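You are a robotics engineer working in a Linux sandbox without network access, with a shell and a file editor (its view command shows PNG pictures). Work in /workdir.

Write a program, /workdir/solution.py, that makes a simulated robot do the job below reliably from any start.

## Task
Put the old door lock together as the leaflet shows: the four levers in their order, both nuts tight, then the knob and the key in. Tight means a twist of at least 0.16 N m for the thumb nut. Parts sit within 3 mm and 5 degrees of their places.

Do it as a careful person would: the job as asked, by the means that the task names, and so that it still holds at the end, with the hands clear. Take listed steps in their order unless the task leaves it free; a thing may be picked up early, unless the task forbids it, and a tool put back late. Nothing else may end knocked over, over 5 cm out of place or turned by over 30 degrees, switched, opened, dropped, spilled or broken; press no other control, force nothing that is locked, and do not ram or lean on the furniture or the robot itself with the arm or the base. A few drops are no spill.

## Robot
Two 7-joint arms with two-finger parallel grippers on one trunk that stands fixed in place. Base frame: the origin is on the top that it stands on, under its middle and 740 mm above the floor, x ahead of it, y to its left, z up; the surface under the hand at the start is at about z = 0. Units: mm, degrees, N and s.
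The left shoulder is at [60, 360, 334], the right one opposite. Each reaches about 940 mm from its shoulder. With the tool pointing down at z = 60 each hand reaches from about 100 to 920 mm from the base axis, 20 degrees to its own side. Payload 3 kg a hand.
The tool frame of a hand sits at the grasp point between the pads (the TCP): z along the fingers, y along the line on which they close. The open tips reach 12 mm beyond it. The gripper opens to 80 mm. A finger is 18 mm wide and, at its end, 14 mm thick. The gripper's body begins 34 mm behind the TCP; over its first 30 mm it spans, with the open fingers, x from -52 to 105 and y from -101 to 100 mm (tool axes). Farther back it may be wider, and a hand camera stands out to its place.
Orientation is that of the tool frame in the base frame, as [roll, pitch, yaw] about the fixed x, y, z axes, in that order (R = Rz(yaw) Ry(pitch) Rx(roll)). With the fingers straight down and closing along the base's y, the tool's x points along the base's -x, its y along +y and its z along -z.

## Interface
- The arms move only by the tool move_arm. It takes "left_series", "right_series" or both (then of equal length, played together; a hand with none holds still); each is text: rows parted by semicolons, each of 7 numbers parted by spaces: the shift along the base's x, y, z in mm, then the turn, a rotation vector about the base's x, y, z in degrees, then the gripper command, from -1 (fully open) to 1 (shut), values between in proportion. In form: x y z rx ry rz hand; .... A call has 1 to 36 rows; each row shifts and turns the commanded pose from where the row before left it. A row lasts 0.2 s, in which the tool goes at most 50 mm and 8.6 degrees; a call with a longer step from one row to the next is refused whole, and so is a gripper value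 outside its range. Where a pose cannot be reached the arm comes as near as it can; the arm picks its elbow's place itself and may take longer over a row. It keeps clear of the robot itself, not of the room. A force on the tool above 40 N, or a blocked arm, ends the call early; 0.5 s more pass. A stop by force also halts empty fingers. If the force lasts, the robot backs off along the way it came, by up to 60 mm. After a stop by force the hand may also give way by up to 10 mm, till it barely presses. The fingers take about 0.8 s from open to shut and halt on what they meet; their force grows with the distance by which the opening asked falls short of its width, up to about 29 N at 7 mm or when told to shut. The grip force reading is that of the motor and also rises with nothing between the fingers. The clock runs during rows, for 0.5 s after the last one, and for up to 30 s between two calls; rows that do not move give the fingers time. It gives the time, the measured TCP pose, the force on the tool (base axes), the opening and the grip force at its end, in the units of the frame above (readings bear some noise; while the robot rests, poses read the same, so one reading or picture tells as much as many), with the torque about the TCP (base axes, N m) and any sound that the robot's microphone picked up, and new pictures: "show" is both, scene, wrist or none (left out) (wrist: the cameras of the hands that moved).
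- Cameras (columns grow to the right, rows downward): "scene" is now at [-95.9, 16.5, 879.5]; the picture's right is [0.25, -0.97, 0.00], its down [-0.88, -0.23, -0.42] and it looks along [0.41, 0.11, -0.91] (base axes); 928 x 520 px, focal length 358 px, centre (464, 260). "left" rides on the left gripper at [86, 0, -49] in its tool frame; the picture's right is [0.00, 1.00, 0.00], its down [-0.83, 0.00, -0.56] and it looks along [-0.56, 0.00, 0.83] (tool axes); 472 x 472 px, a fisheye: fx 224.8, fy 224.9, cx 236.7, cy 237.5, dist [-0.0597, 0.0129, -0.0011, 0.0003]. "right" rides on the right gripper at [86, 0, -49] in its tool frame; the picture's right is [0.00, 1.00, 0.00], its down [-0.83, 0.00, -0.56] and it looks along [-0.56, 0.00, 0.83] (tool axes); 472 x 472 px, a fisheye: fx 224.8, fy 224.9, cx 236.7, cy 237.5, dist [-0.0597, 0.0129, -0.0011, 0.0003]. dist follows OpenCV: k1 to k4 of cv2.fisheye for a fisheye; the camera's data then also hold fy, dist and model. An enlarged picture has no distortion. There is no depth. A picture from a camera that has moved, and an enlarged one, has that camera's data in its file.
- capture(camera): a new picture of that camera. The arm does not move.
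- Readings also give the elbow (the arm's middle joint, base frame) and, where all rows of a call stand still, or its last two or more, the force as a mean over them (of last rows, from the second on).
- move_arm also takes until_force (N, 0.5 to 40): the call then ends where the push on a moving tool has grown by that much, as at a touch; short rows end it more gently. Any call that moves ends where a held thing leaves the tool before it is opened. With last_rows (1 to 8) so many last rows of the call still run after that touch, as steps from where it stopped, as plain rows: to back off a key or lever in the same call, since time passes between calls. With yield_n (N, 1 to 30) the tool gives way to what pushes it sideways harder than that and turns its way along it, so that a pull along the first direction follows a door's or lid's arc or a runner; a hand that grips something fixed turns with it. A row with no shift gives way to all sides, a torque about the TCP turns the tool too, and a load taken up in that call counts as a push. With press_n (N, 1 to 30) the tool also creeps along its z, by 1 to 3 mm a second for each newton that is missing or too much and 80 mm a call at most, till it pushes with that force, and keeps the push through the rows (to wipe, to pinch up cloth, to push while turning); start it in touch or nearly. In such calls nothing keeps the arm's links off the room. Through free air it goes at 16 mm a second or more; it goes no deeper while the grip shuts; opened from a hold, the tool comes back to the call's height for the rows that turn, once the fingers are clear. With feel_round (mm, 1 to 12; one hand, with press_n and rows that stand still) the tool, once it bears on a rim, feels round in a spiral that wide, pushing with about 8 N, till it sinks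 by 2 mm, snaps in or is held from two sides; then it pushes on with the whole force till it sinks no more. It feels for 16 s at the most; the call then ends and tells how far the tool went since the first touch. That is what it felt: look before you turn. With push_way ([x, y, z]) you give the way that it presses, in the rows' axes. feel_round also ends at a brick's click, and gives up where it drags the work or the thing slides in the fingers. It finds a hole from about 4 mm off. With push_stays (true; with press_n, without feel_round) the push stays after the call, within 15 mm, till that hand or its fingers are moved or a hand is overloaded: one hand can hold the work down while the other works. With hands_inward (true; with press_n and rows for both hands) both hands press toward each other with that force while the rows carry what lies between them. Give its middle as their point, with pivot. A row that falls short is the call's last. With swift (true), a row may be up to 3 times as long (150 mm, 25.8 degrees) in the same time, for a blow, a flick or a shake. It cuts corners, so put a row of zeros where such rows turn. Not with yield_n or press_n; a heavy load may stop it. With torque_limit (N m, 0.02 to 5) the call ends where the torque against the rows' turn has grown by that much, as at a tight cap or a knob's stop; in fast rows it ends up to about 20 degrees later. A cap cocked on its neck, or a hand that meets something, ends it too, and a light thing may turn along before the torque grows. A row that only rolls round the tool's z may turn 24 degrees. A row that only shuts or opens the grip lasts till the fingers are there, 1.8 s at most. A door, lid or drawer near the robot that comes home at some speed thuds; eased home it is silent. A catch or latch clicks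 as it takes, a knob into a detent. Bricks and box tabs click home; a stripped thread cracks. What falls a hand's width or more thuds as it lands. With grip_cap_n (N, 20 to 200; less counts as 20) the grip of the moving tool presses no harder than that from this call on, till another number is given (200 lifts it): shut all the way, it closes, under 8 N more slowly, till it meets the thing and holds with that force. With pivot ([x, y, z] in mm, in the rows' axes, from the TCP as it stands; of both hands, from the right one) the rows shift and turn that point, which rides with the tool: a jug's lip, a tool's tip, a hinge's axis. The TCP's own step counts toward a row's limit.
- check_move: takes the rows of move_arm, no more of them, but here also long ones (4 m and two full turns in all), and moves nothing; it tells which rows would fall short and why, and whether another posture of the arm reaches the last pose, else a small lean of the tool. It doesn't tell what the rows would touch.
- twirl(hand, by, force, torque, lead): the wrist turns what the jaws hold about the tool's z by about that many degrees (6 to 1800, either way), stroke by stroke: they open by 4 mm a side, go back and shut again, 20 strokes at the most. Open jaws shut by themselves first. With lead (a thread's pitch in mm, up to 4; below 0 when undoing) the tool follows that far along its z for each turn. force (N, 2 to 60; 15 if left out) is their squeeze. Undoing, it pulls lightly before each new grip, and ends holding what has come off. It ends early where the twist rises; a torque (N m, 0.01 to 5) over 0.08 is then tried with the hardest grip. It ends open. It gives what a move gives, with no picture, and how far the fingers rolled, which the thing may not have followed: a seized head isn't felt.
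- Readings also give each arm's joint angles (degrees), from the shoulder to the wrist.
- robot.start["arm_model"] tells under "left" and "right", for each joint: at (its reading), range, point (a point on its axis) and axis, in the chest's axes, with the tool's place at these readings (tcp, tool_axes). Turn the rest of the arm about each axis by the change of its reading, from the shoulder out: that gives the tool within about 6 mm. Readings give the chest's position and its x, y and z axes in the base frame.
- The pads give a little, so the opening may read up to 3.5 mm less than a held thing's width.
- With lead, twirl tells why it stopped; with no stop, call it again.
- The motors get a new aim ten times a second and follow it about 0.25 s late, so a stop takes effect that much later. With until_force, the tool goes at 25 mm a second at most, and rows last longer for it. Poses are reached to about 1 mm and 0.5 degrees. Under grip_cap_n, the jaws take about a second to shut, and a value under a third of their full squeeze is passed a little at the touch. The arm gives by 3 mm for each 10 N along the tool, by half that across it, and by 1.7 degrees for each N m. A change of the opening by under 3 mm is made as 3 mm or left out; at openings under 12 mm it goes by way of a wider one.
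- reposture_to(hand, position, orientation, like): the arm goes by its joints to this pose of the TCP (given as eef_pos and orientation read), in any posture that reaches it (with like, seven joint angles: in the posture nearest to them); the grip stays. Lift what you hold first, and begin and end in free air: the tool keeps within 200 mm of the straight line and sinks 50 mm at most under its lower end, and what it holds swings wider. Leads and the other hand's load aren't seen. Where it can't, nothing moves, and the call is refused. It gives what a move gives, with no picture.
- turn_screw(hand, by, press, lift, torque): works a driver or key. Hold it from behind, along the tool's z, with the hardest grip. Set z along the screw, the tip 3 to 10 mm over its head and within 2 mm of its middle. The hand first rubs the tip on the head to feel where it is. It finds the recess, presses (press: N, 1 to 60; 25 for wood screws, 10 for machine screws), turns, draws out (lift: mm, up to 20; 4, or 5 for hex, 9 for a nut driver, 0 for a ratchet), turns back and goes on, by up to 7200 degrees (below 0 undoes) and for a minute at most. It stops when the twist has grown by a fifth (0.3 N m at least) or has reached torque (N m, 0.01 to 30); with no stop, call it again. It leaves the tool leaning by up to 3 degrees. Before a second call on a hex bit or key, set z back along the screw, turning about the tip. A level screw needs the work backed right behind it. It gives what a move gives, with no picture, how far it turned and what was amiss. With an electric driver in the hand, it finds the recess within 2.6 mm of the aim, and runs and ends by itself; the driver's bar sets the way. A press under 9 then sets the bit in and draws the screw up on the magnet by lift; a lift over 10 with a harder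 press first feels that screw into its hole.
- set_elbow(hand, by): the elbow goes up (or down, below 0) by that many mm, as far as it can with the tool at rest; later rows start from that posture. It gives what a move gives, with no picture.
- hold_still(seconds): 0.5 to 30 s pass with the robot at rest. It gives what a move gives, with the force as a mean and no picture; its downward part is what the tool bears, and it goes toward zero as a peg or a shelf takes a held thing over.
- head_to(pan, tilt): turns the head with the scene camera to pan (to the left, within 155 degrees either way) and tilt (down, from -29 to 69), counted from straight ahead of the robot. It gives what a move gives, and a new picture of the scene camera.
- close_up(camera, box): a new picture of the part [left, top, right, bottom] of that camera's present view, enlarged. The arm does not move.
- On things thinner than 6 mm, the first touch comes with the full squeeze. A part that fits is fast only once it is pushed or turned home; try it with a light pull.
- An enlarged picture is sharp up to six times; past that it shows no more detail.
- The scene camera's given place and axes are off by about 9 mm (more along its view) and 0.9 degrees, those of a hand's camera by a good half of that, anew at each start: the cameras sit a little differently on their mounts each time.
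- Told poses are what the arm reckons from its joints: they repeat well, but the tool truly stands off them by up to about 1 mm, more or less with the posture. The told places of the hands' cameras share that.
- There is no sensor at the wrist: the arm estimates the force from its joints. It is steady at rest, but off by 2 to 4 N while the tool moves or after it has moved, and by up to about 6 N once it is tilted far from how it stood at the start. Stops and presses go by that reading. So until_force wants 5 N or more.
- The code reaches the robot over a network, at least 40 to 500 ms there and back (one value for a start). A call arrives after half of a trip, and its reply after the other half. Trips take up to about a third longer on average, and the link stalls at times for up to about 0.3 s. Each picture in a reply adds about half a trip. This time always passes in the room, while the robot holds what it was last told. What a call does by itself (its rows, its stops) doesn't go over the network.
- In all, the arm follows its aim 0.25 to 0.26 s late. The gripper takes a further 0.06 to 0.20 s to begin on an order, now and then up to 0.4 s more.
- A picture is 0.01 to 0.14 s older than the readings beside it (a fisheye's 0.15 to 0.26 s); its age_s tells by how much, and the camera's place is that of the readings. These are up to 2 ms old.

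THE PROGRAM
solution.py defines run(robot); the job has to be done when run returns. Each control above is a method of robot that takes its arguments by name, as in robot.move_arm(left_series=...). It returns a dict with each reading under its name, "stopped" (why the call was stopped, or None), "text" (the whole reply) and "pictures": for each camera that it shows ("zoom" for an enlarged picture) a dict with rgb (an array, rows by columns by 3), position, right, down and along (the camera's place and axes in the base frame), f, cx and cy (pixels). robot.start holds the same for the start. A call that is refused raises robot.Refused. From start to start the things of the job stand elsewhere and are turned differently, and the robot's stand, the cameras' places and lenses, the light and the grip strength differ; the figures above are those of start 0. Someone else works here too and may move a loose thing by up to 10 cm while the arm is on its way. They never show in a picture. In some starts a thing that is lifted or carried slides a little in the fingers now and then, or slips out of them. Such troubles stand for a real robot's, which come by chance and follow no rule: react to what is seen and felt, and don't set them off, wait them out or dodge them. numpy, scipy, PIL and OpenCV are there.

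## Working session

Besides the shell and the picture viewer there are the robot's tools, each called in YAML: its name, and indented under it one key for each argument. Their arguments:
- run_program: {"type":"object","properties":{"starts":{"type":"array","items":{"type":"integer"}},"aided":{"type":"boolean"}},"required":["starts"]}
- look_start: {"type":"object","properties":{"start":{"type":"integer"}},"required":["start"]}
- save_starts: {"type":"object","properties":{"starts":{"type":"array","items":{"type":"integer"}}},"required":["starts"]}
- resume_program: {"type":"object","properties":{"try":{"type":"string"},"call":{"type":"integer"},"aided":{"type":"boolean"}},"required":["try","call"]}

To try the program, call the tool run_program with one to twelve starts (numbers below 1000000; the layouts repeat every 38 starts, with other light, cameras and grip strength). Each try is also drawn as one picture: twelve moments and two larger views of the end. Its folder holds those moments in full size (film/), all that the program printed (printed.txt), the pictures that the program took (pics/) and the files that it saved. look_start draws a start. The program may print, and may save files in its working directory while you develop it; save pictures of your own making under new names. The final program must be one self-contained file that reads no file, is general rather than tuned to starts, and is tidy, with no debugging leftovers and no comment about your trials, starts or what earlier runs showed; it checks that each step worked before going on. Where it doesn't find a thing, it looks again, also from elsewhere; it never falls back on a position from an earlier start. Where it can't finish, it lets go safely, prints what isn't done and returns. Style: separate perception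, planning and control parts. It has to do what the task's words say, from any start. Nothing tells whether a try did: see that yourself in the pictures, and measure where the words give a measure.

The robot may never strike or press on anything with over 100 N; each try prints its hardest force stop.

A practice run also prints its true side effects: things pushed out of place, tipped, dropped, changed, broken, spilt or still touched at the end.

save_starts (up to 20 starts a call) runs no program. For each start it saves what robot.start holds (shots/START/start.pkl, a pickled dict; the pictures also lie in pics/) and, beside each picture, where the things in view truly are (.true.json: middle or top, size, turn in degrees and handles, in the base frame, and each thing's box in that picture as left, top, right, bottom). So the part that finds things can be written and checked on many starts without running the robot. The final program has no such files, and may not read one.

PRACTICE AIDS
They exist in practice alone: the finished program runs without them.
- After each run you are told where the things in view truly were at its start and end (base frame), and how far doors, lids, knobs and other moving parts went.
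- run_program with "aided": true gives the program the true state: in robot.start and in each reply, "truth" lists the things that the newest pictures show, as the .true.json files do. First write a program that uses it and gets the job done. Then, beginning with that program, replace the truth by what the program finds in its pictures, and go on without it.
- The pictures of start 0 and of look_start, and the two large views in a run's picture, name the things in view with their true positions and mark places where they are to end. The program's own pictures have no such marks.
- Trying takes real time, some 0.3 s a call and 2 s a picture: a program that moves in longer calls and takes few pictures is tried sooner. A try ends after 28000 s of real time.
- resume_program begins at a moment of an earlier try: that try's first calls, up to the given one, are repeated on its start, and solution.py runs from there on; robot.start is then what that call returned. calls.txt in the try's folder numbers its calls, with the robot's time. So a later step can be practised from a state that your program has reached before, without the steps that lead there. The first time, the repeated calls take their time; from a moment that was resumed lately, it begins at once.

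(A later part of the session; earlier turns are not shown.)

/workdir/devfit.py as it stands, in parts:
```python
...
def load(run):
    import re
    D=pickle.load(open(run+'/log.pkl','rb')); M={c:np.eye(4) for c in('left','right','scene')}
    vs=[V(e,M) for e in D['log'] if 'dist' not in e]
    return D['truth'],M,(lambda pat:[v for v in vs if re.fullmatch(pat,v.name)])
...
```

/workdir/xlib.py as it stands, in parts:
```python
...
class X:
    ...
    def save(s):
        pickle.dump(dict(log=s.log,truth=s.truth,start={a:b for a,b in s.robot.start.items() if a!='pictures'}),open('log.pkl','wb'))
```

run_program:
  starts: [1031,1018,1001,1004,1007,1010]

```text
start 1031: the program ran to its end; ended at 1396 s after 630 calls; force stops 0; side effects: none; picture: runs/067_start1031/film.png
truly, at the start (base frame, mm): dead bolt middle [375.0, 358.0, 8.0], turned 95.0 degrees; brass lock lever middle [268.0, 452.0, 16.0], turned -17.0 degrees; steel lock lever middle [239.0, 356.0, 16.0], turned -17.0 degrees; copper lock lever middle [283.0, 499.0, 16.0], turned -17.0 degrees; black lock lever middle [253.0, 404.0, 16.0], turned -17.0 degrees; latch bolt middle [254.0, 415.0, 24.0], turned -117.0 degrees; brass follower middle [424.0, 248.0, 11.0], turned -145.0 degrees; lock cover middle [173.0, -172.0, 9.0], turned -27.0 degrees; white door knob middle [388.0, -118.0, 16.0], turned 86.0 degrees; iron door key middle [333.0, -255.0, 43.0], turned -105.0 degrees; thumb nut middle [37.0, -224.0, 8.0], turned 3.0 degrees; thumb nut middle [166.0, -18.0, 8.0], turned -165.0 degrees; leaflet middle [544.0, -54.0, 133.0], turned -79.0 degrees; lock parts board middle [248.0, 379.0, 8.0], turned -107.0 degrees; lock case middle [300.0, 50.0, 30.0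], turned -90.0 degrees; knob block middle [345.0, -208.0, 13.0], turned -105.0 degrees
truly, at the end (base frame, mm): dead bolt middle [277.0, 88.0, 24.0], turned -90.0 degrees; brass lock lever middle [277.0, 68.0, 20.0], turned -90.0 degrees; steel lock lever middle [277.0, 69.0, 23.0], turned -90.0 degrees; copper lock lever middle [277.0, 69.0, 25.0], turned -90.0 degrees; black lock lever middle [277.0, 69.0, 28.0], turned -90.0 degrees; latch bolt middle [698.0, 243.0, 6.0], turned -57.0 degrees; brass follower middle [299.0, 9.0, 27.0], turned 91.0 degrees; lock cover middle [173.0, -172.0, 9.0], turned -27.0 degrees; white door knob middle [388.0, -118.0, 16.0], turned 86.0 degrees; iron door key middle [333.0, -255.0, 43.0], turned -105.0 degrees; thumb nut middle [37.0, -224.0, 8.0], turned 3.0 degrees; thumb nut middle [166.0, -18.0, 8.0], turned -165.0 degrees
Stopped, because the latch does not come to its place (there is no way to grip the latch). Not done: latch, cover, first nut, second nut, knob, key.

start 1018: the program ran to its end; ended at 1688 s after 691 calls; force stops 0; side effects: none; picture: runs/067_start1018/film.png
truly, at the start (base frame, mm): dead bolt middle [254.0, 458.0, 8.0], turned 93.0 degrees; brass lock lever middle [331.0, 400.0, 16.0], turned 2.0 degrees; steel lock lever middle [334.0, 300.0, 16.0], turned 2.0 degrees; copper lock lever middle [330.0, 450.0, 16.0], turned 2.0 degrees; black lock lever middle [333.0, 350.0, 18.0], turned 2.0 degrees; latch bolt middle [376.0, 353.0, 19.0], turned 63.0 degrees; brass follower middle [215.0, 179.0, 11.0], turned -10.0 degrees; lock cover middle [161.0, 35.0, 9.0], turned 97.0 degrees; white door knob middle [295.0, -416.0, 33.0], turned -132.0 degrees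; iron door key middle [300.0, -321.0, 43.0], turned -106.0 degrees; thumb nut middle [375.0, -153.0, 8.0], turned 38.0 degrees; thumb nut middle [458.0, -231.0, 8.0], turned 155.0 degrees; leaflet middle [644.0, -62.0, 133.0], turned -85.0 degrees; lock case middle [350.0, 0.0, 30.0], turned -90.0 degrees; lock parts board middle [336.0, 325.0, 8.0], turned -88.0 degrees
truly, at the end (base frame, mm): dead bolt middle [327.0, 38.0, 24.0], turned -90.0 degrees; brass lock lever middle [327.0, 19.0, 20.0], turned -90.0 degrees; steel lock lever middle [327.0, 20.0, 23.0], turned -89.0 degrees; copper lock lever middle [328.0, 20.0, 25.0], turned -90.0 degrees; black lock lever middle [327.0, 19.0, 28.0], turned -90.0 degrees; latch bolt middle [373.0, 16.0, 22.0], turned -90.0 degrees; brass follower middle [349.0, -40.0, 27.0], turned -90.0 degrees; lock cover middle [349.0, 0.0, 43.0], turned -90.0 degrees; white door knob middle [349.0, -39.0, 53.0], turned -178.0 degrees; iron door key middle [354.0, 27.0, 54.0], turned -90.0 degrees; thumb nut middle [355.0, 58.0, 45.0], turned 65.0 degrees; thumb nut middle [316.0, -56.0, 45.0], turned 126.0 degrees

start 1001: the program ran to its end; ended at 1415 s after 631 calls; force stops 0; side effects: none; picture: runs/067_start1001/film.png
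truly, at the start (base frame, mm): dead bolt middle [297.0, 355.0, 14.0], turned -48.0 degrees; brass lock lever middle [283.0, 256.0, 16.0], turned 1.0 degrees; steel lock lever middle [285.0, 156.0, 16.0], turned 1.0 degrees; copper lock lever middle [282.0, 306.0, 16.0], turned 1.0 degrees; black lock lever middle [285.0, 207.0, 16.0], turned 1.0 degrees; latch bolt middle [293.0, 190.0, 24.0], turned -84.0 degrees; brass follower middle [472.0, -24.0, 11.0], turned -60.0 degrees; lock cover middle [241.0, -360.0, 9.0], turned -48.0 degrees; white door knob middle [627.0, -386.0, 33.0], turned -125.0 degrees; iron door key middle [438.0, -338.0, 43.0], turned -104.0 degrees; thumb nut middle [230.0, -139.0, 8.0], turned -74.0 degrees; leaflet middle [641.0, -111.0, 133.0], turned -89.0 degrees; knob block middle [449.0, -290.0, 13.0], turned -104.0 degrees; lock case middle [350.0, -100.0, 30.0], turned -90.0 degrees; lock parts board middle [287.0, 181.0, 8.0], turned -89.0 degrees
truly, at the end (base frame, mm): dead bolt middle [327.0, -63.0, 24.0], turned -90.0 degrees; brass lock lever middle [328.0, -81.0, 20.0], turned -91.0 degrees; steel lock lever middle [327.0, -81.0, 23.0], turned -88.0 degrees; copper lock lever middle [328.0, -81.0, 25.0], turned -91.0 degrees; black lock lever middle [327.0, -81.0, 28.0], turned -88.0 degrees; latch bolt middle [374.0, -84.0, 22.0], turned -90.0 degrees; brass follower middle [350.0, -140.0, 27.0], turned 87.0 degrees; lock cover middle [351.0, -100.0, 43.0], turned -90.0 degrees; white door knob middle [350.0, -140.0, 53.0], turned 0.0 degrees; iron door key middle [355.0, -72.0, 54.0], turned -90.0 degrees; thumb nut middle [315.0, -155.0, 45.0], turned -97.0 degrees; thumb nut middle [356.0, -42.0, 45.0], turned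 175.0 degrees

start 1004: the program ran to its end; ended at 1564 s after 628 calls; force stops 0; side effects: none; picture: runs/067_start1004/film.png
truly, at the start (base frame, mm): dead bolt middle [225.0, 87.0, 8.0], turned 40.0 degrees; brass lock lever middle [376.0, 298.0, 16.0], turned -1.0 degrees; steel lock lever middle [375.0, 198.0, 16.0], turned -1.0 degrees; copper lock lever middle [377.0, 347.0, 16.0], turned -1.0 degrees; black lock lever middle [375.0, 248.0, 16.0], turned -1.0 degrees; latch bolt middle [498.0, 337.0, 11.0], turned -179.0 degrees; brass follower middle [437.0, -219.0, 11.0], turned 80.0 degrees; lock cover middle [241.0, -298.0, 9.0], turned -170.0 degrees; white door knob middle [511.0, -389.0, 33.0], turned -157.0 degrees; iron door key middle [418.0, -383.0, 43.0], turned -75.0 degrees; thumb nut middle [501.0, -507.0, 8.0], turned -89.0 degrees; thumb nut middle [247.0, -446.0, 8.0], turned -85.0 degrees; knob block middle [406.0, -336.0, 13.0], turned -75.0 degrees; leaflet middle [601.0, -104.0, 133.0], turned -94.0 degrees; lock parts board middle [377.0, 222.0, 8.0], turned -91.0 degrees; lock case middle [350.0, -100.0, 30.0], turned -90.0 degrees
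truly, at the end (base frame, mm): dead bolt middle [328.0, -63.0, 24.0], turned -90.0 degrees; brass lock lever middle [328.0, -82.0, 20.0], turned -90.0 degrees; steel lock lever middle [329.0, -82.0, 23.0], turned -91.0 degrees; copper lock lever middle [329.0, -82.0, 25.0], turned -91.0 degrees; black lock lever middle [327.0, -82.0, 28.0], turned -89.0 degrees; latch bolt middle [374.0, -85.0, 22.0], turned -90.0 degrees; brass follower middle [350.0, -141.0, 27.0], turned 89.0 degrees; lock cover middle [350.0, -100.0, 43.0], turned -90.0 degrees; white door knob middle [351.0, -141.0, 53.0], turned 180.0 degrees; iron door key middle [355.0, -74.0, 54.0], turned -90.0 degrees; thumb nut middle [316.0, -157.0, 45.0], turned 88.0 degrees; thumb nut middle [355.0, -43.0, 45.0], turned 24.0 degrees

start 1007: the program ran to its end; ended at 1421 s after 581 calls; force stops 0; side effects: none; picture: runs/067_start1007/film.png
truly, at the start (base frame, mm): dead bolt middle [499.0, 318.0, 8.0], turned -164.0 degrees; brass lock lever middle [316.0, 447.0, 16.0], turned -17.0 degrees; steel lock lever middle [286.0, 352.0, 16.0], turned -17.0 degrees; copper lock lever middle [331.0, 495.0, 16.0], turned -17.0 degrees; black lock lever middle [301.0, 399.0, 16.0], turned -17.0 degrees; latch bolt middle [172.0, 2.0, 6.0], turned 137.0 degrees; brass follower middle [255.0, 15.0, 11.0], turned 19.0 degrees; lock cover middle [136.0, -113.0, 9.0], turned -73.0 degrees; white door knob middle [440.0, -149.0, 33.0], turned -43.0 degrees; iron door key middle [418.0, -289.0, 43.0], turned -82.0 degrees; thumb nut middle [303.0, -164.0, 8.0], turned 20.0 degrees; thumb nut middle [275.0, -253.0, 8.0], turned 50.0 degrees; leaflet middle [620.0, -22.0,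 133.0], turned -100.0 degrees; lock parts board middle [296.0, 375.0, 8.0], turned -107.0 degrees; knob block middle [411.0, -241.0, 13.0], turned -82.0 degrees; lock case middle [350.0, 50.0, 30.0], turned -90.0 degrees
truly, at the end (base frame, mm): dead bolt middle [329.0, 89.0, 24.0], turned -90.0 degrees; brass lock lever middle [328.0, 70.0, 20.0], turned -90.0 degrees; steel lock lever middle [329.0, 70.0, 23.0], turned -90.0 degrees; copper lock lever middle [329.0, 70.0, 25.0], turned -90.0 degrees; black lock lever middle [329.0, 69.0, 28.0], turned -90.0 degrees; lock cover middle [351.0, 51.0, 43.0], turned -90.0 degrees; white door knob middle [350.0, 11.0, 53.0], turned 90.0 degrees; iron door key middle [356.0, 78.0, 54.0], turned -90.0 degrees; thumb nut middle [356.0, 109.0, 45.0], turned -19.0 degrees; thumb nut middle [317.0, -5.0, 45.0], turned -6.0 degrees

start 1010: the program ran to its end; ended at 1443 s after 556 calls; force stops 0; side effects: none; picture: runs/067_start1010/film.png
truly, at the start (base frame, mm): dead bolt middle [180.0, 62.0, 8.0], turned 129.0 degrees; brass lock lever middle [343.0, 304.0, 16.0], turned -6.0 degrees; steel lock lever middle [332.0, 204.0, 16.0], turned -6.0 degrees; copper lock lever middle [348.0, 353.0, 16.0], turned -6.0 degrees; black lock lever middle [338.0, 254.0, 16.0], turned -6.0 degrees; latch bolt middle [286.0, 188.0, 17.0], turned 111.0 degrees; brass follower middle [447.0, -253.0, 11.0], turned 123.0 degrees; lock cover middle [261.0, -379.0, 9.0], turned -12.0 degrees; white door knob middle [181.0, -73.0, 33.0], turned -136.0 degrees; iron door key middle [447.0, -441.0, 43.0], turned -72.0 degrees; thumb nut middle [428.0, -518.0, 8.0], turned 97.0 degrees; thumb nut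 middle [297.0, -254.0, 8.0], turned 147.0 degrees; knob block middle [433.0, -394.0, 13.0], turned -72.0 degrees; leaflet middle [613.0, -72.0, 133.0], turned -93.0 degrees; lock case middle [350.0, -100.0, 30.0], turned -90.0 degrees; lock parts board middle [337.0, 229.0, 8.0], turned -96.0 degrees
truly, at the end (base frame, mm): dead bolt middle [328.0, -61.0, 24.0], turned -91.0 degrees; brass lock lever middle [328.0, -80.0, 20.0], turned -90.0 degrees; steel lock lever middle [328.0, -81.0, 23.0], turned -90.0 degrees; copper lock lever middle [327.0, -80.0, 25.0], turned -90.0 degrees; black lock lever middle [329.0, -81.0, 28.0], turned -92.0 degrees; latch bolt middle [374.0, -84.0, 22.0], turned -90.0 degrees; brass follower middle [350.0, -140.0, 27.0], turned 90.0 degrees; lock cover middle [350.0, -100.0, 43.0], turned -91.0 degrees; white door knob middle [349.0, -141.0, 53.0], turned 0.0 degrees; iron door key middle [355.0, -72.0, 54.0], turned -89.0 degrees; thumb nut middle [356.0, -42.0, 45.0], turned -145.0 degrees; thumb nut middle [315.0, -155.0, 45.0], turned -29.0 degrees
```

```bash
cd /workdir; ls runs | tail -8; cat runs/067_start1031/printed.txt; wc -l runs/067_start1031/calls.txt; ls runs/067_start1031 runs/067_start1031/film; cmp solution.py /tmp/final_067.py && echo same
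```

```text
066_start1031
066_start1034
067_start1001
067_start1004
067_start1007
067_start1010
067_start1018
067_start1031
Stopped, because the latch does not come to its place (there is no way to grip the latch). Not done: latch, cover, first nut, second nut, knob, key.
629 runs/067_start1031/calls.txt
runs/067_start1031:
calls.txt
film
film.png
pics
printed.txt
solution.py

runs/067_start1031/film:
00_0s.png
01_46s.png
02_87s.png
03_141s.png
04_206s.png
05_302s.png
06_424s.png
07_596s.png
08_878s.png
09_1036s.png
10_1238s.png
11_1396s.png
same
```

```bash
cd /workdir; cat runs/067_start1031/calls.txt | cut -c1-160 | head -300; grep -c twirl runs/067_*/calls.txt
```

```text
1 2.4 s move_arm
2 4.8 s move_arm
3 6.3 s reposture_to
4 9.1 s reposture_to
5 10.6 s reposture_to
6 10.7 s close_up
7 10.9 s close_up
8 11.0 s close_up
9 11.1 s close_up
10 11.2 s close_up
11 13.9 s reposture_to
12 14.0 s close_up
13 14.1 s close_up
14 14.2 s close_up
15 14.4 s close_up
16 14.5 s close_up
17 17.3 s reposture_to
18 18.6 s reposture_to
19 18.7 s close_up
20 18.8 s close_up
21 18.9 s close_up
22 19.1 s close_up
23 19.2 s close_up
24 21.9 s reposture_to
25 21.9 s close_up
26 22.1 s close_up
27 22.2 s close_up
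28 22.3 s close_up
29 22.4 s close_up
30 33.2 s reposture_to
31 36.1 s reposture_to
32 37.8 s reposture_to
33 38.8 s reposture_to
34 38.8 s close_up
35 43.0 s reposture_to
36 43.1 s close_up
37 46.5 s reposture_to
38 46.5 s close_up
39 49.6 s reposture_to
40 51.9 s reposture_to
41 54.1 s reposture_to
42 56.4 s reposture_to
43 56.5 s close_up
44 60.0 s reposture_to
45 60.1 s close_up
46 62.4 s reposture_to
47 64.5 s reposture_to
48 67.1 s reposture_to
49 69.3 s reposture_to
50 70.6 s reposture_to
51 70.7 s close_up
52 74.0 s reposture_to
53 74.1 s close_up
54 77.4 s reposture_to
55 80.5 s reposture_to
56 80.6 s close_up
57 83.7 s reposture_to
58 83.8 s close_up
59 87.2 s reposture_to
60 90.0 s reposture_to
61 90.1 s close_up
62 91.8 s move_arm
63 91.8 s close_up
64 93.3 s move_arm
65 94.8 s move_arm
66 94.9 s close_up
67 96.5 s move_arm
68 110.9 s reposture_to
69 111.0 s close_up
70 113.7 s reposture_to
71 113.8 s close_up
72 131.2 s reposture_to
73 131.2 s close_up
74 134.8 s reposture_to
75 134.8 s close_up
76 141.2 s reposture_to
77 143.9 s reposture_to
78 146.6 s reposture_to
79 146.7 s close_up
80 149.6 s reposture_to
81 149.7 s close_up
82 156.5 s reposture_to
83 156.6 s close_up
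84 159.3 s reposture_to
85 159.4 s close_up
86 167.2 s reposture_to
87 167.3 s close_up
88 170.4 s reposture_to
89 170.5 s close_up
90 182.4 s reposture_to
91 182.5 s close_up
92 185.1 s reposture_to
93 185.2 s close_up
94 190.7 s reposture_to
95 190.7 s close_up
96 193.1 s reposture_to
97 193.2 s close_up
98 202.9 s reposture_to
99 205.8 s reposture_to
100 205.9 s close_up
101 210.2 s reposture_to
102 210.2 s close_up
103 226.0 s reposture_to
104 226.1 s close_up
105 229.8 s reposture_to
106 229.8 s close_up
107 237.0 s reposture_to
108 237.1 s close_up
109 239.5 s reposture_to
110 242.2 s reposture_to
111 242.3 s close_up
112 248.1 s reposture_to
113 250.4 s reposture_to
114 250.5 s close_up
115 254.1 s reposture_to
116 256.2 s reposture_to
117 265.0 s reposture_to
118 267.2 s reposture_to
119 267.2 s close_up
120 271.8 s reposture_to
121 271.8 s close_up
122 275.4 s reposture_to
123 275.5 s close_up
124 286.7 s reposture_to
125 289.2 s reposture_to
126 291.6 s reposture_to
127 291.7 s close_up
128 294.8 s reposture_to
129 297.3 s reposture_to
130 297.4 s close_up
131 302.2 s reposture_to
132 305.7 s reposture_to
133 307.1 s move_arm
134 307.1 s close_up
135 309.9 s move_arm
136 310.0 s close_up
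137 311.0 s move_arm
138 311.8 s move_arm
139 312.6 s move_arm
140 313.4 s move_arm
141 315.6 s move_arm
142 316.7 s move_arm
143 318.3 s move_arm
144 318.4 s close_up
145 321.9 s reposture_to
146 324.7 s reposture_to
147 324.8 s close_up
148 324.9 s close_up
149 328.1 s move_arm
150 328.2 s close_up
151 328.4 s close_up
152 330.3 s move_arm
153 331.1 s move_arm
154 331.9 s move_arm
155 332.6 s move_arm
156 333.4 s move_arm
157 334.2 s move_arm
158 337.8 s move_arm
159 338.8 s move_arm
160 340.1 s move_arm
161 340.2 s close_up
162 340.4 s close_up
163 361.8 s reposture_to
164 364.6 s reposture_to
165 367.4 s reposture_to
166 369.8 s reposture_to
167 371.1 s move_arm
168 371.2 s close_up
169 374.0 s move_arm
170 374.1 s close_up
171 375.0 s move_arm
172 377.2 s move_arm
173 378.4 s move_arm
174 379.9 s move_arm
175 380.0 s close_up
176 382.4 s reposture_to
177 382.5 s close_up
178 382.6 s close_up
179 386.2 s move_arm
180 388.3 s move_arm
181 389.4 s move_arm
182 390.4 s move_arm
183 391.9 s move_arm
184 393.7 s reposture_to
185 395.0 s reposture_to
186 395.1 s close_up
187 397.9 s reposture_to
188 397.9 s close_up
189 402.7 s reposture_to
190 404.0 s move_arm
191 404.1 s close_up
192 406.8 s move_arm
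193 406.9 s close_up
194 407.9 s move_arm
195 408.7 s move_arm
196 411.1 s move_arm
197 412.1 s move_arm
198 413.4 s move_arm
199 413.5 s close_up
200 416.9 s reposture_to
201 417.9 s reposture_to
202 417.9 s close_up
203 418.1 s close_up
204 421.4 s move_arm
205 421.5 s close_up
206 421.6 s close_up
207 423.5 s move_arm
208 424.3 s move_arm
209 425.1 s move_arm
210 425.9 s move_arm
211 426.6 s move_arm
212 427.4 s move_arm
213 429.6 s move_arm
214 430.6 s move_arm
215 431.8 s move_arm
216 431.8 s close_up
217 432.1 s close_up
218 434.5 s reposture_to
219 435.9 s reposture_to
220 436.0 s close_up
221 437.8 s reposture_to
222 440.1 s reposture_to
223 440.2 s close_up
224 444.8 s reposture_to
225 447.6 s reposture_to
226 450.2 s reposture_to
227 452.2 s reposture_to
228 460.0 s move_arm
229 461.0 s move_arm
230 461.1 s close_up
231 463.8 s move_arm
232 463.9 s close_up
233 464.9 s move_arm
234 465.7 s move_arm
235 466.4 s move_arm
236 467.2 s move_arm
237 468.0 s move_arm
238 468.8 s move_arm
239 471.1 s move_arm
240 472.1 s move_arm
241 473.9 s move_arm
242 474.0 s close_up
243 478.1 s reposture_to
244 479.3 s reposture_to
245 479.4 s close_up
246 479.5 s close_up
247 483.1 s move_arm
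248 483.2 s close_up
249 483.3 s close_up
250 485.2 s move_arm
251 487.4 s move_arm
252 488.6 s move_arm
253 489.7 s move_arm
254 489.8 s close_up
255 489.9 s close_up
256 493.5 s reposture_to
257 496.1 s reposture_to
258 498.0 s reposture_to
259 500.3 s reposture_to
260 501.2 s move_arm
261 501.3 s close_up
262 504.1 s move_arm
263 504.2 s close_up
264 505.1 s move_arm
265 505.9 s move_arm
266 508.1 s move_arm
267 509.1 s move_arm
268 510.5 s move_arm
269 510.6 s close_up
270 515.0 s reposture_to
271 516.4 s reposture_to
272 516.4 s close_up
273 516.6 s close_up
274 520.3 s move_arm
275 520.4 s close_up
276 520.5 s close_up
277 522.3 s move_arm
278 523.1 s move_arm
279 523.9 s move_arm
280 524.6 s move_arm
281 525.4 s move_arm
282 526.2 s move_arm
283 528.2 s move_arm
284 529.4 s move_arm
285 530.6 s move_arm
286 530.6 s close_up
287 530.8 s close_up
288 533.4 s reposture_to
289 535.5 s reposture_to
290 537.6 s reposture_to
291 537.7 s close_up
292 537.8 s close_up
293 537.9 s close_up
294 538.1 s close_up
295 538.2 s close_up
296 541.0 s reposture_to
297 541.1 s close_up
298 541.2 s close_up
299 541.4 s close_up
300 541.5 s close_up
runs/067_start1001/calls.txt:8
runs/067_start1004/calls.txt:8
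runs/067_start1007/calls.txt:7
runs/067_start1010/calls.txt:7
runs/067_start1018/calls.txt:8
runs/067_start1031/calls.txt:0
```

View /workdir/runs/067_start1031/film.png

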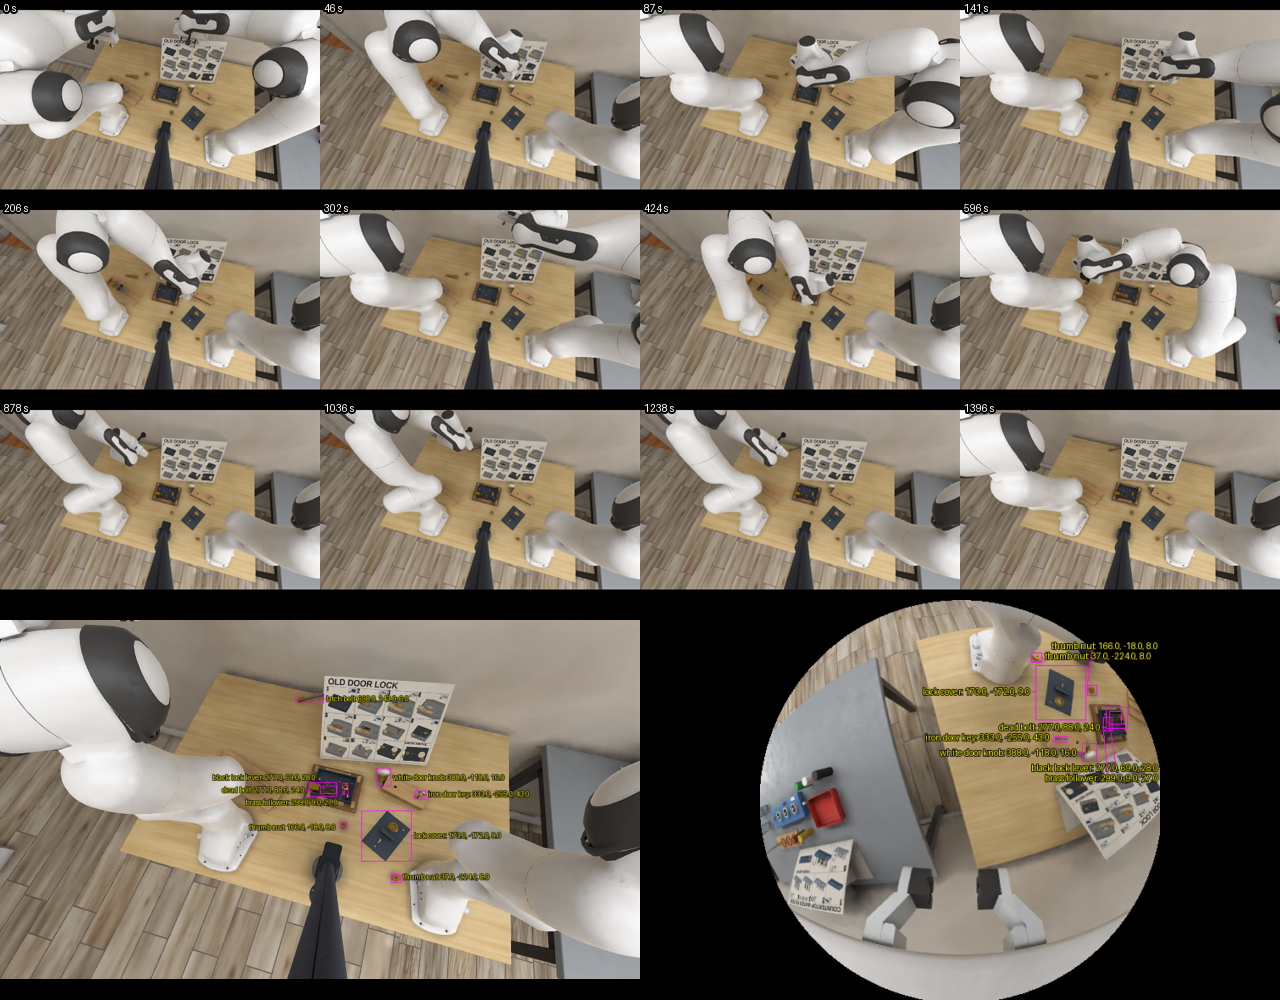

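```bash
cd /workdir; sed -n 300,629p runs/067_start1031/calls.txt | awk '{printf "%s:%s:%s ", $1,$2,substr($4,1,4)} END{print ""}'; ls runs/067_start1031/pics | wc -l; cat /tmp/m.py
```

```text
300:541.5:clos 301:541.6:clos 302:544.5:repo 303:546.5:repo 304:546.6:clos 305:546.8:clos 306:546.9:clos 307:547.0:clos 308:547.1:clos 309:549.9:repo 310:550.0:clos 311:550.1:clos 312:550.2:clos 313:550.3:clos 314:550.5:clos 315:563.6:repo 316:565.5:repo 317:565.6:clos 318:568.4:repo 319:568.5:clos 320:574.8:repo 321:579.5:repo 322:582.7:repo 323:583.7:move 324:583.8:clos 325:586.6:move 326:586.6:clos 327:587.8:move 328:590.0:move 329:591.1:move 330:592.5:move 331:592.6:clos 332:596.2:repo 333:598.9:repo 334:599.0:clos 335:599.1:clos 336:602.9:move 337:603.0:clos 338:603.1:clos 339:605.0:move 340:605.8:move 341:606.6:move 342:607.3:move 343:608.1:move 344:608.9:move 345:610.5:move 346:611.5:move 347:612.6:move 348:612.7:clos 349:612.8:clos 350:616.8:repo 351:618.6:repo 352:621.2:repo 353:624.3:repo 354:625.6:move 355:625.7:clos 356:628.5:move 357:628.6:clos 358:629.6:move 359:631.8:move 360:632.9:move 361:634.5:move 362:634.6:clos 363:638.6:repo 364:641.5:repo 365:642.9:repo 366:643.0:clos 367:643.1:clos 368:646.8:move 369:646.9:clos 370:647.0:clos 371:649.4:move 372:650.1:move 373:650.9:move 374:652.8:move 375:653.8:move 376:655.1:move 377:655.2:clos 378:655.4:clos 379:659.9:repo 380:661.5:repo 381:661.5:clos 382:665.5:repo 383:665.6:clos 384:671.5:repo 385:672.4:move 386:672.5:clos 387:675.3:move 388:675.4:clos 389:676.3:move 390:678.7:move 391:679.7:move 392:681.3:move 393:681.4:clos 394:685.7:repo 395:686.7:move 396:689.3:repo 397:689.4:clos 398:692.1:repo 399:693.2:repo 400:693.2:clos 401:698.3:repo 402:698.3:clos 403:700.3:repo 404:700.4:clos 405:720.8:move 406:722.6:repo 407:722.7:clos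 408:724.7:repo 409:724.7:clos 410:746.0:move 411:747.8:repo 412:747.8:clos 413:749.8:repo 414:749.9:clos 415:771.3:move 416:774.5:repo 417:777.4:repo 418:777.5:clos 419:777.6:clos 420:777.7:clos 421:777.9:clos 422:778.0:clos 423:780.7:repo 424:780.8:clos 425:780.9:clos 426:781.0:clos 427:781.1:clos 428:781.3:clos 429:784.1:repo 430:786.1:repo 431:786.2:clos 432:786.4:clos 433:786.5:clos 434:786.6:clos 435:786.7:clos 436:789.4:repo 437:789.5:clos 438:789.6:clos 439:789.8:clos 440:789.9:clos 441:790.0:clos 442:796.1:repo 443:799.5:repo 444:802.4:repo 445:802.5:clos 446:804.4:repo 447:804.5:clos 448:826.4:move 449:828.2:repo 450:828.3:clos 451:830.1:repo 452:830.2:clos 453:852.3:move 454:854.1:repo 455:854.2:clos 456:856.1:repo 457:856.2:clos 458:878.0:move 459:879.8:repo 460:879.9:clos 461:881.8:repo 462:881.9:clos 463:903.3:move 464:905.1:repo 465:905.2:clos 466:907.1:repo 467:907.2:clos 468:928.7:move 469:932.0:repo 470:934.8:repo 471:934.9:clos 472:935.0:clos 473:935.2:clos 474:935.3:clos 475:935.4:clos 476:938.1:repo 477:938.2:clos 478:938.3:clos 479:938.5:clos 480:938.6:clos 481:938.7:clos 482:941.4:repo 483:942.7:repo 484:942.8:clos 485:942.9:clos 486:943.0:clos 487:943.2:clos 488:943.3:clos 489:946.0:repo 490:946.1:clos 491:946.2:clos 492:946.4:clos 493:946.5:clos 494:946.6:clos 495:952.8:repo 496:956.0:repo 497:958.8:repo 498:958.9:clos 499:960.8:repo 500:960.9:clos 501:983.5:move 502:985.3:repo 503:985.4:clos 504:987.5:repo 505:987.6:clos 506:1009.2:move 507:1011.0:repo 508:1011.2:clos 509:1013.1:repo 510:1013.2:clos 511:1034.4:move 512:1036.3:repo 513:1036.4:clos 514:1038.3:repo 515:1038.4:clos 516:1058.9:move 517:1060.6:repo 518:1060.7:clos 519:1062.6:repo 520:1062.7:clos 521:1084.4:move 522:1087.7:repo 523:1090.5:repo 524:1090.6:clos 525:1090.7:clos 526:1090.9:clos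 527:1091.0:clos 528:1091.1:clos 529:1093.8:repo 530:1093.9:clos 531:1094.0:clos 532:1094.1:clos 533:1094.3:clos 534:1094.4:clos 535:1097.2:repo 536:1098.5:repo 537:1098.6:clos 538:1098.7:clos 539:1098.8:clos 540:1099.2:clos 541:1099.3:clos 542:1102.0:repo 543:1102.0:clos 544:1102.2:clos 545:1102.3:clos 546:1102.4:clos 547:1102.5:clos 548:1108.6:repo 549:1111.8:repo 550:1114.6:repo 551:1114.7:clos 552:1116.6:repo 553:1116.7:clos 554:1138.1:move 555:1139.9:repo 556:1140.0:clos 557:1141.9:repo 558:1142.0:clos 559:1163.5:move 560:1165.3:repo 561:1165.4:clos 562:1167.3:repo 563:1167.4:clos 564:1187.8:move 565:1189.6:repo 566:1189.7:clos 567:1191.6:repo 568:1191.7:clos 569:1212.3:move 570:1214.1:repo 571:1214.1:clos 572:1216.1:repo 573:1216.2:clos 574:1237.9:move 575:1241.1:repo 576:1244.0:repo 577:1244.0:clos 578:1244.2:clos 579:1244.3:clos 580:1244.4:clos 581:1244.6:clos 582:1247.3:repo 583:1247.3:clos 584:1247.5:clos 585:1247.6:clos 586:1247.7:clos 587:1247.8:clos 588:1250.6:repo 589:1251.8:repo 590:1251.9:clos 591:1252.1:clos 592:1252.2:clos 593:1252.3:clos 594:1252.5:clos 595:1255.1:repo 596:1255.2:clos 597:1255.3:clos 598:1255.5:clos 599:1255.6:clos 600:1255.7:clos 601:1261.8:repo 602:1265.0:repo 603:1267.8:repo 604:1267.9:clos 605:1269.8:repo 606:1269.9:clos 607:1290.7:move 608:1292.5:repo 609:1292.5:clos 610:1294.5:repo 611:1294.6:clos 612:1315.6:move 613:1317.3:repo 614:1317.4:clos 615:1319.4:repo 616:1319.4:clos 617:1340.5:move 618:1342.3:repo 619:1342.3:clos 620:1344.3:repo 621:1344.4:clos 622:1366.1:move 623:1367.8:repo 624:1367.9:clos 625:1369.8:repo 626:1369.9:clos 627:1390.2:move 628:1393.5:repo 629:1396.3:repo 
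558
import sys,glob,re
from PIL import Image,ImageDraw
def pre(run,lo,hi):
    calls=[l.split() for l in open(run+'/calls.txt')]
    first=[int(c[0]) for c in calls if c[3]=='twirl'][0]
    n=sum(c[3]=='close_up' for c in calls if int(c[0])<first)
    fs=sorted(f for f in glob.glob(run+'/pics/*.png') if not f.split('/')[-1].startswith('000_'))
    return fs[n-lo:n-hi]
rows=[pre('runs/'+r,int(sys.argv[1]),int(sys.argv[2])) for r in sys.argv[3:]]
fs=sum(rows,[]); W=200; C=7
im=Image.new('RGB',(W*C,W*((len(fs)+C-1)//C)))
for k,f in enumerate(fs):
    p=Image.open(f).convert('RGB'); p.thumbnail((W,W)); ImageDraw.Draw(p).text((2,2),f.split('start')[1].replace('/pics/',' ')[:9],fill=(0,0,255),font_size=14); im.paste(p,(k%C*W,k//C*W))
im.save('/tmp/a.png')
```

```bash
cd /workdir; cat > /tmp/m2.py <<'E'
import sys,glob,json
from PIL import Image,ImageDraw
run='runs/'+sys.argv[1]; lo,hi=int(sys.argv[2]),int(sys.argv[3])
calls=[l.split() for l in open(run+'/calls.txt')]
cu=[int(c[0]) for c in calls if c[3]=='close_up']
fs=sorted(f for f in glob.glob(run+'/pics/*.png') if not f.split('/')[-1].startswith('000_'))
print(len(cu),len(fs))
sel=[(c,f) for c,f in zip(cu,fs) if lo<=c<=hi]
W=int(sys.argv[4]) if len(sys.argv)>4 else 300; C=1500//W
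im=Image.new('RGB',(W*C,W*((len(sel)+C-1)//C)))
for k,(c,f) in enumerate(sel):
    p=Image.open(f).convert('RGB'); p.thumbnail((W,W)); ImageDraw.Draw(p).text((2,2),str(c),fill=(0,0,255),font_size=16); im.paste(p,(k%C*W,k//C*W))
    j=json.load(open(f[:-4]+'.json')); print(c,[round(v) for v in j['position']],[round(v,2) for v in j['along']])
im.save('/tmp/a.png')
E
python3 /tmp/m2.py 067_start1031 377 414
```

```text
276 276
377 [384, 10, 133] [-0.57, -0.0, -0.82]
378 [384, 10, 133] [-0.57, -0.0, -0.82]
381 [504, 455, 213] [-0.28, -0.49, -0.83]
383 [364, 464, 187] [0.48, -0.28, -0.83]
386 [514, 468, 128] [-0.28, -0.49, -0.83]
388 [513, 468, 85] [-0.28, -0.49, -0.83]
393 [514, 465, 129] [-0.29, -0.48, -0.83]
397 [500, 292, 314] [0.49, -0.28, -0.83]
400 [587, 427, 272] [-0.0, -0.56, -0.83]
402 [644, 272, 214] [-0.26, 0.15, -0.95]
404 [593, 302, 188] [-0.01, 0.0, -1.0]
407 [643, 273, 216] [-0.26, 0.15, -0.95]
409 [592, 302, 188] [-0.01, 0.0, -1.0]
412 [643, 272, 216] [-0.26, 0.15, -0.95]
414 [593, 301, 188] [-0.0, 0.01, -1.0]
```

View /tmp/a.png

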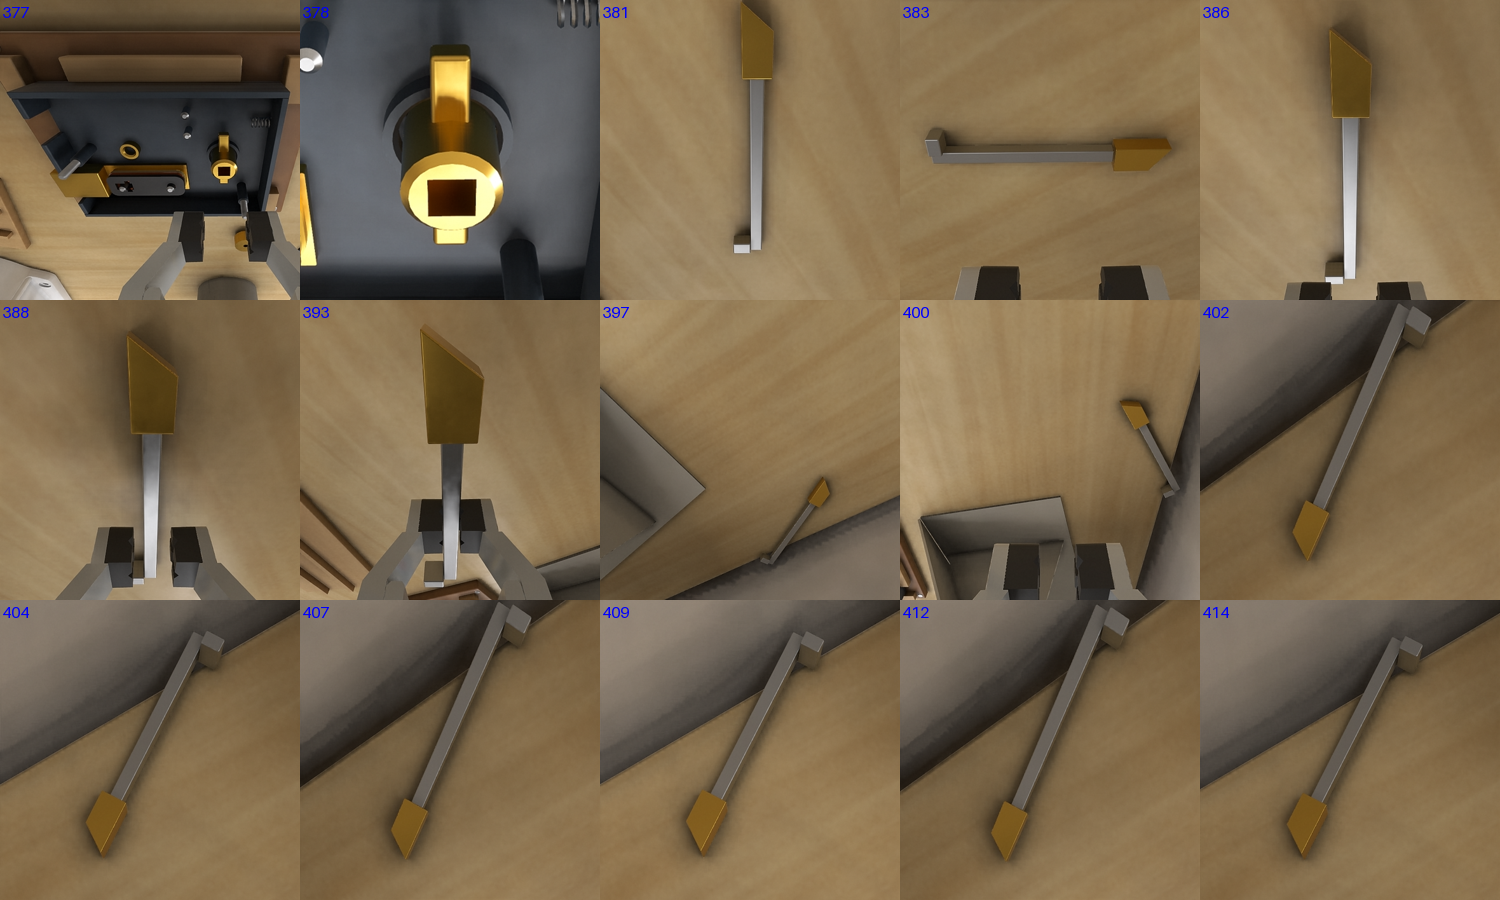

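```bash
cd /workdir; wc -l src/*; cat src/f_ctl.py
```

```text
   137 src/a_head.py
   140 src/b_geo.py
   329 src/c_parts.py
   220 src/d2_scene.py
   541 src/d_see.py
   587 src/e_plan.py
   127 src/f_ctl.py
   701 src/g_job.py
  2782 total
# ---------------------------------------------------------------------------------------------
# Control
# ---------------------------------------------------------------------------------------------

class Slip(Trouble):
    def __init__(self, thing):
        super().__init__(f'the {thing.name} slipped out of the fingers')
        thing.inspected, thing.fallen = False, True


class Body:
    """The robot: its readings, moves, grippers and hand cameras."""
    TOUCH, SMALL_TURN = 6.0, 15.0

    def __init__(self, robot):
        self.robot, self.state = robot, robot.start
        chest = posed(self.state['chest position'], self.state['chest axes'])
        self.arms = {hand: Arm(self.state['arm_model'][hand], chest) for hand in HANDS}
        self.cameras = {hand: Camera(hand, self.state['pictures'][hand], self.tool(hand)) for hand in HANDS}
        self.commands = dict.fromkeys(HANDS, -1.0)
        self.loads, self.gaps = {}, {}

    def tool(self, hand):
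        pose = shift(*self.state[f'{hand}_eef_pos'])
        pose[:3, :3] = Rotation.from_euler('xyz', self.state[f'{hand}_orientation'], degrees=True).as_matrix()
        return pose

    def posture(self, hand):
        return np.array(self.state[f'{hand}_joint angles'], float)

    def opening(self, hand):
        return float(self.state[f'{hand}_finger_gap'])

    def call(self, control, **arguments):
        """Calls one of the robot's controls and keeps its readings."""
        try:
            reply = getattr(self.robot, control)(**arguments)
        except self.robot.Refused as refusal:
            raise NoWay(f'{control} was refused: {refusal}') from None
        self.state = {**self.state, **reply}
        for hand, (thing, grip) in list(self.loads.items()):
            thing.pose = self.tool(hand) @ inverse(grip)
            if self.opening(hand) < max(min(self.gaps[hand] - 2.5, 0.75 * self.gaps[hand]), 0.5):
                del self.loads[hand]
                raise Slip(thing)
        return reply

    def bear(self, hand, thing):
        """Notes that a thing, as it is now, rides with a hand."""
        self.loads[hand] = thing, inverse(thing.pose) @ self.tool(hand)
        self.gaps[hand] = self.opening(hand)

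    def rows(self, hand, steps, **options):
        """Plays rows of shift and turn; tells why they were stopped, if they were."""
        text = ';'.join(' '.join(f'{value:.3f}' for value in (*step, self.commands[hand])) for step in steps)
        return self.call('move_arm', **{f'{hand}_series': text}, **options)['stopped']

    def glide(self, hand, goal, pace=30.0, **options):
        """Moves the tool straight to a pose, by `pace` mm a row; tells why it was stopped, if it was."""
        step = step_between(self.tool(hand), goal)
        if norm(step[3:]) > self.SMALL_TURN:
            raise NoWay(f'the {hand} hand would have to turn too far so near to things')
        count = int(np.clip(np.ceil(max(norm(step[:3]), 2 * norm(step[3:])) / pace), 1, 36))
        return self.rows(hand, [step / count] * count, **options)

    def feel_to(self, hand, goal, pace=4.5, force=TOUCH):
        """Moves slowly to a pose; tells whether something was touched on the way. As the force reading
        wavers, a touch far from the goal counts only if it is felt again at the same place."""
        for _ in range(4):
            start = self.tool(hand)[:3, 3]
            touched = bool(self.glide(hand, goal, pace, until_force=force))
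            here = self.tool(hand)[:3, 3]
            if not touched or norm(here - goal[:3, 3]) < 2.5 or norm(here - start) < 1.5:
                break
        return touched

    def feel_round(self, hand, width, force):
        """Searches in a spiral for the hole or pin that a held thing bears beside, and pushes it home."""
        self.rows(hand, [np.zeros(6)] * 3, press_n=force, feel_round=width, push_way=[0, 0, -1])

    def rise(self, hand, by):
        self.glide(hand, shift(z=by) @ self.tool(hand), 15)

    def settle(self, hand, goal, point, tolerance):
        """Corrects the tool till a point that rides with it is within the tolerance of where it should be."""
        for _ in range(6):
            tool = self.tool(hand)
            miss = carry(goal, point) - carry(tool, point)
            if norm(miss * [1, 1, 0.4]) < tolerance and turn_between(tool, goal) < 0.7:
                break
            if turn_between(tool, goal) >= 0.7:
                self.glide(hand, goal, 3)
            else:
                self.glide(hand, shift(*miss) @ tool, 3)

    def swing(self, hand, tool, posture):
        """Moves an arm by its joints; where the robot refuses that, the tool goes the same way in rows."""
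        try:
            stopped = self.call('reposture_to', hand=hand, position=tool[:3, 3].tolist(), orientation=angles_of(tool),
                                like=posture.tolist())['stopped']
        except NoWay:
            way = [self.tool(hand), *self.arms[hand].chain(np.linspace(self.posture(hand), posture, 31)[1:-1])[0], tool]
            stopped = self.rows(hand, [step_between(*pair) for pair in zip(way, way[1:])])
        if stopped or norm(self.tool(hand)[:3, 3] - tool[:3, 3]) > 8:
            raise NoWay(f'the {hand} arm did not get through')

    def set_opening(self, hand, opening):
        command = float(np.clip(1 - 2 * opening / FULL_OPENING, -1, 1))
        if command != self.commands[hand]:
            self.commands[hand] = command
            self.rows(hand, [np.zeros(6)])

    def twirl(self, hand, by, torque, lead):
        """Turns what is between the fingers; tells whether the twist rose to the torque. The fingers end open."""
        self.loads.pop(hand, None)
        stopped = self.call('twirl', hand=hand, by=by, torque=torque, lead=lead, force=25)['stopped']
        self.commands[hand] = 1 - 2 * self.opening(hand) / FULL_OPENING
        log('twirl', by, torque, stopped, self.state.get('fingers rolled'), self.tool(hand))  #dev
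        return 'torque' in (stopped or '')

    def look(self, hand, points, margin):
        """An enlarged picture of some points."""
        camera, tool = self.cameras[hand], self.tool(hand)
        reply = self.call('close_up', camera=hand, box=camera.box(tool, np.atleast_2d(points), margin))
        return View(reply['pictures']['zoom'], camera, tool, self.opening(hand))
```

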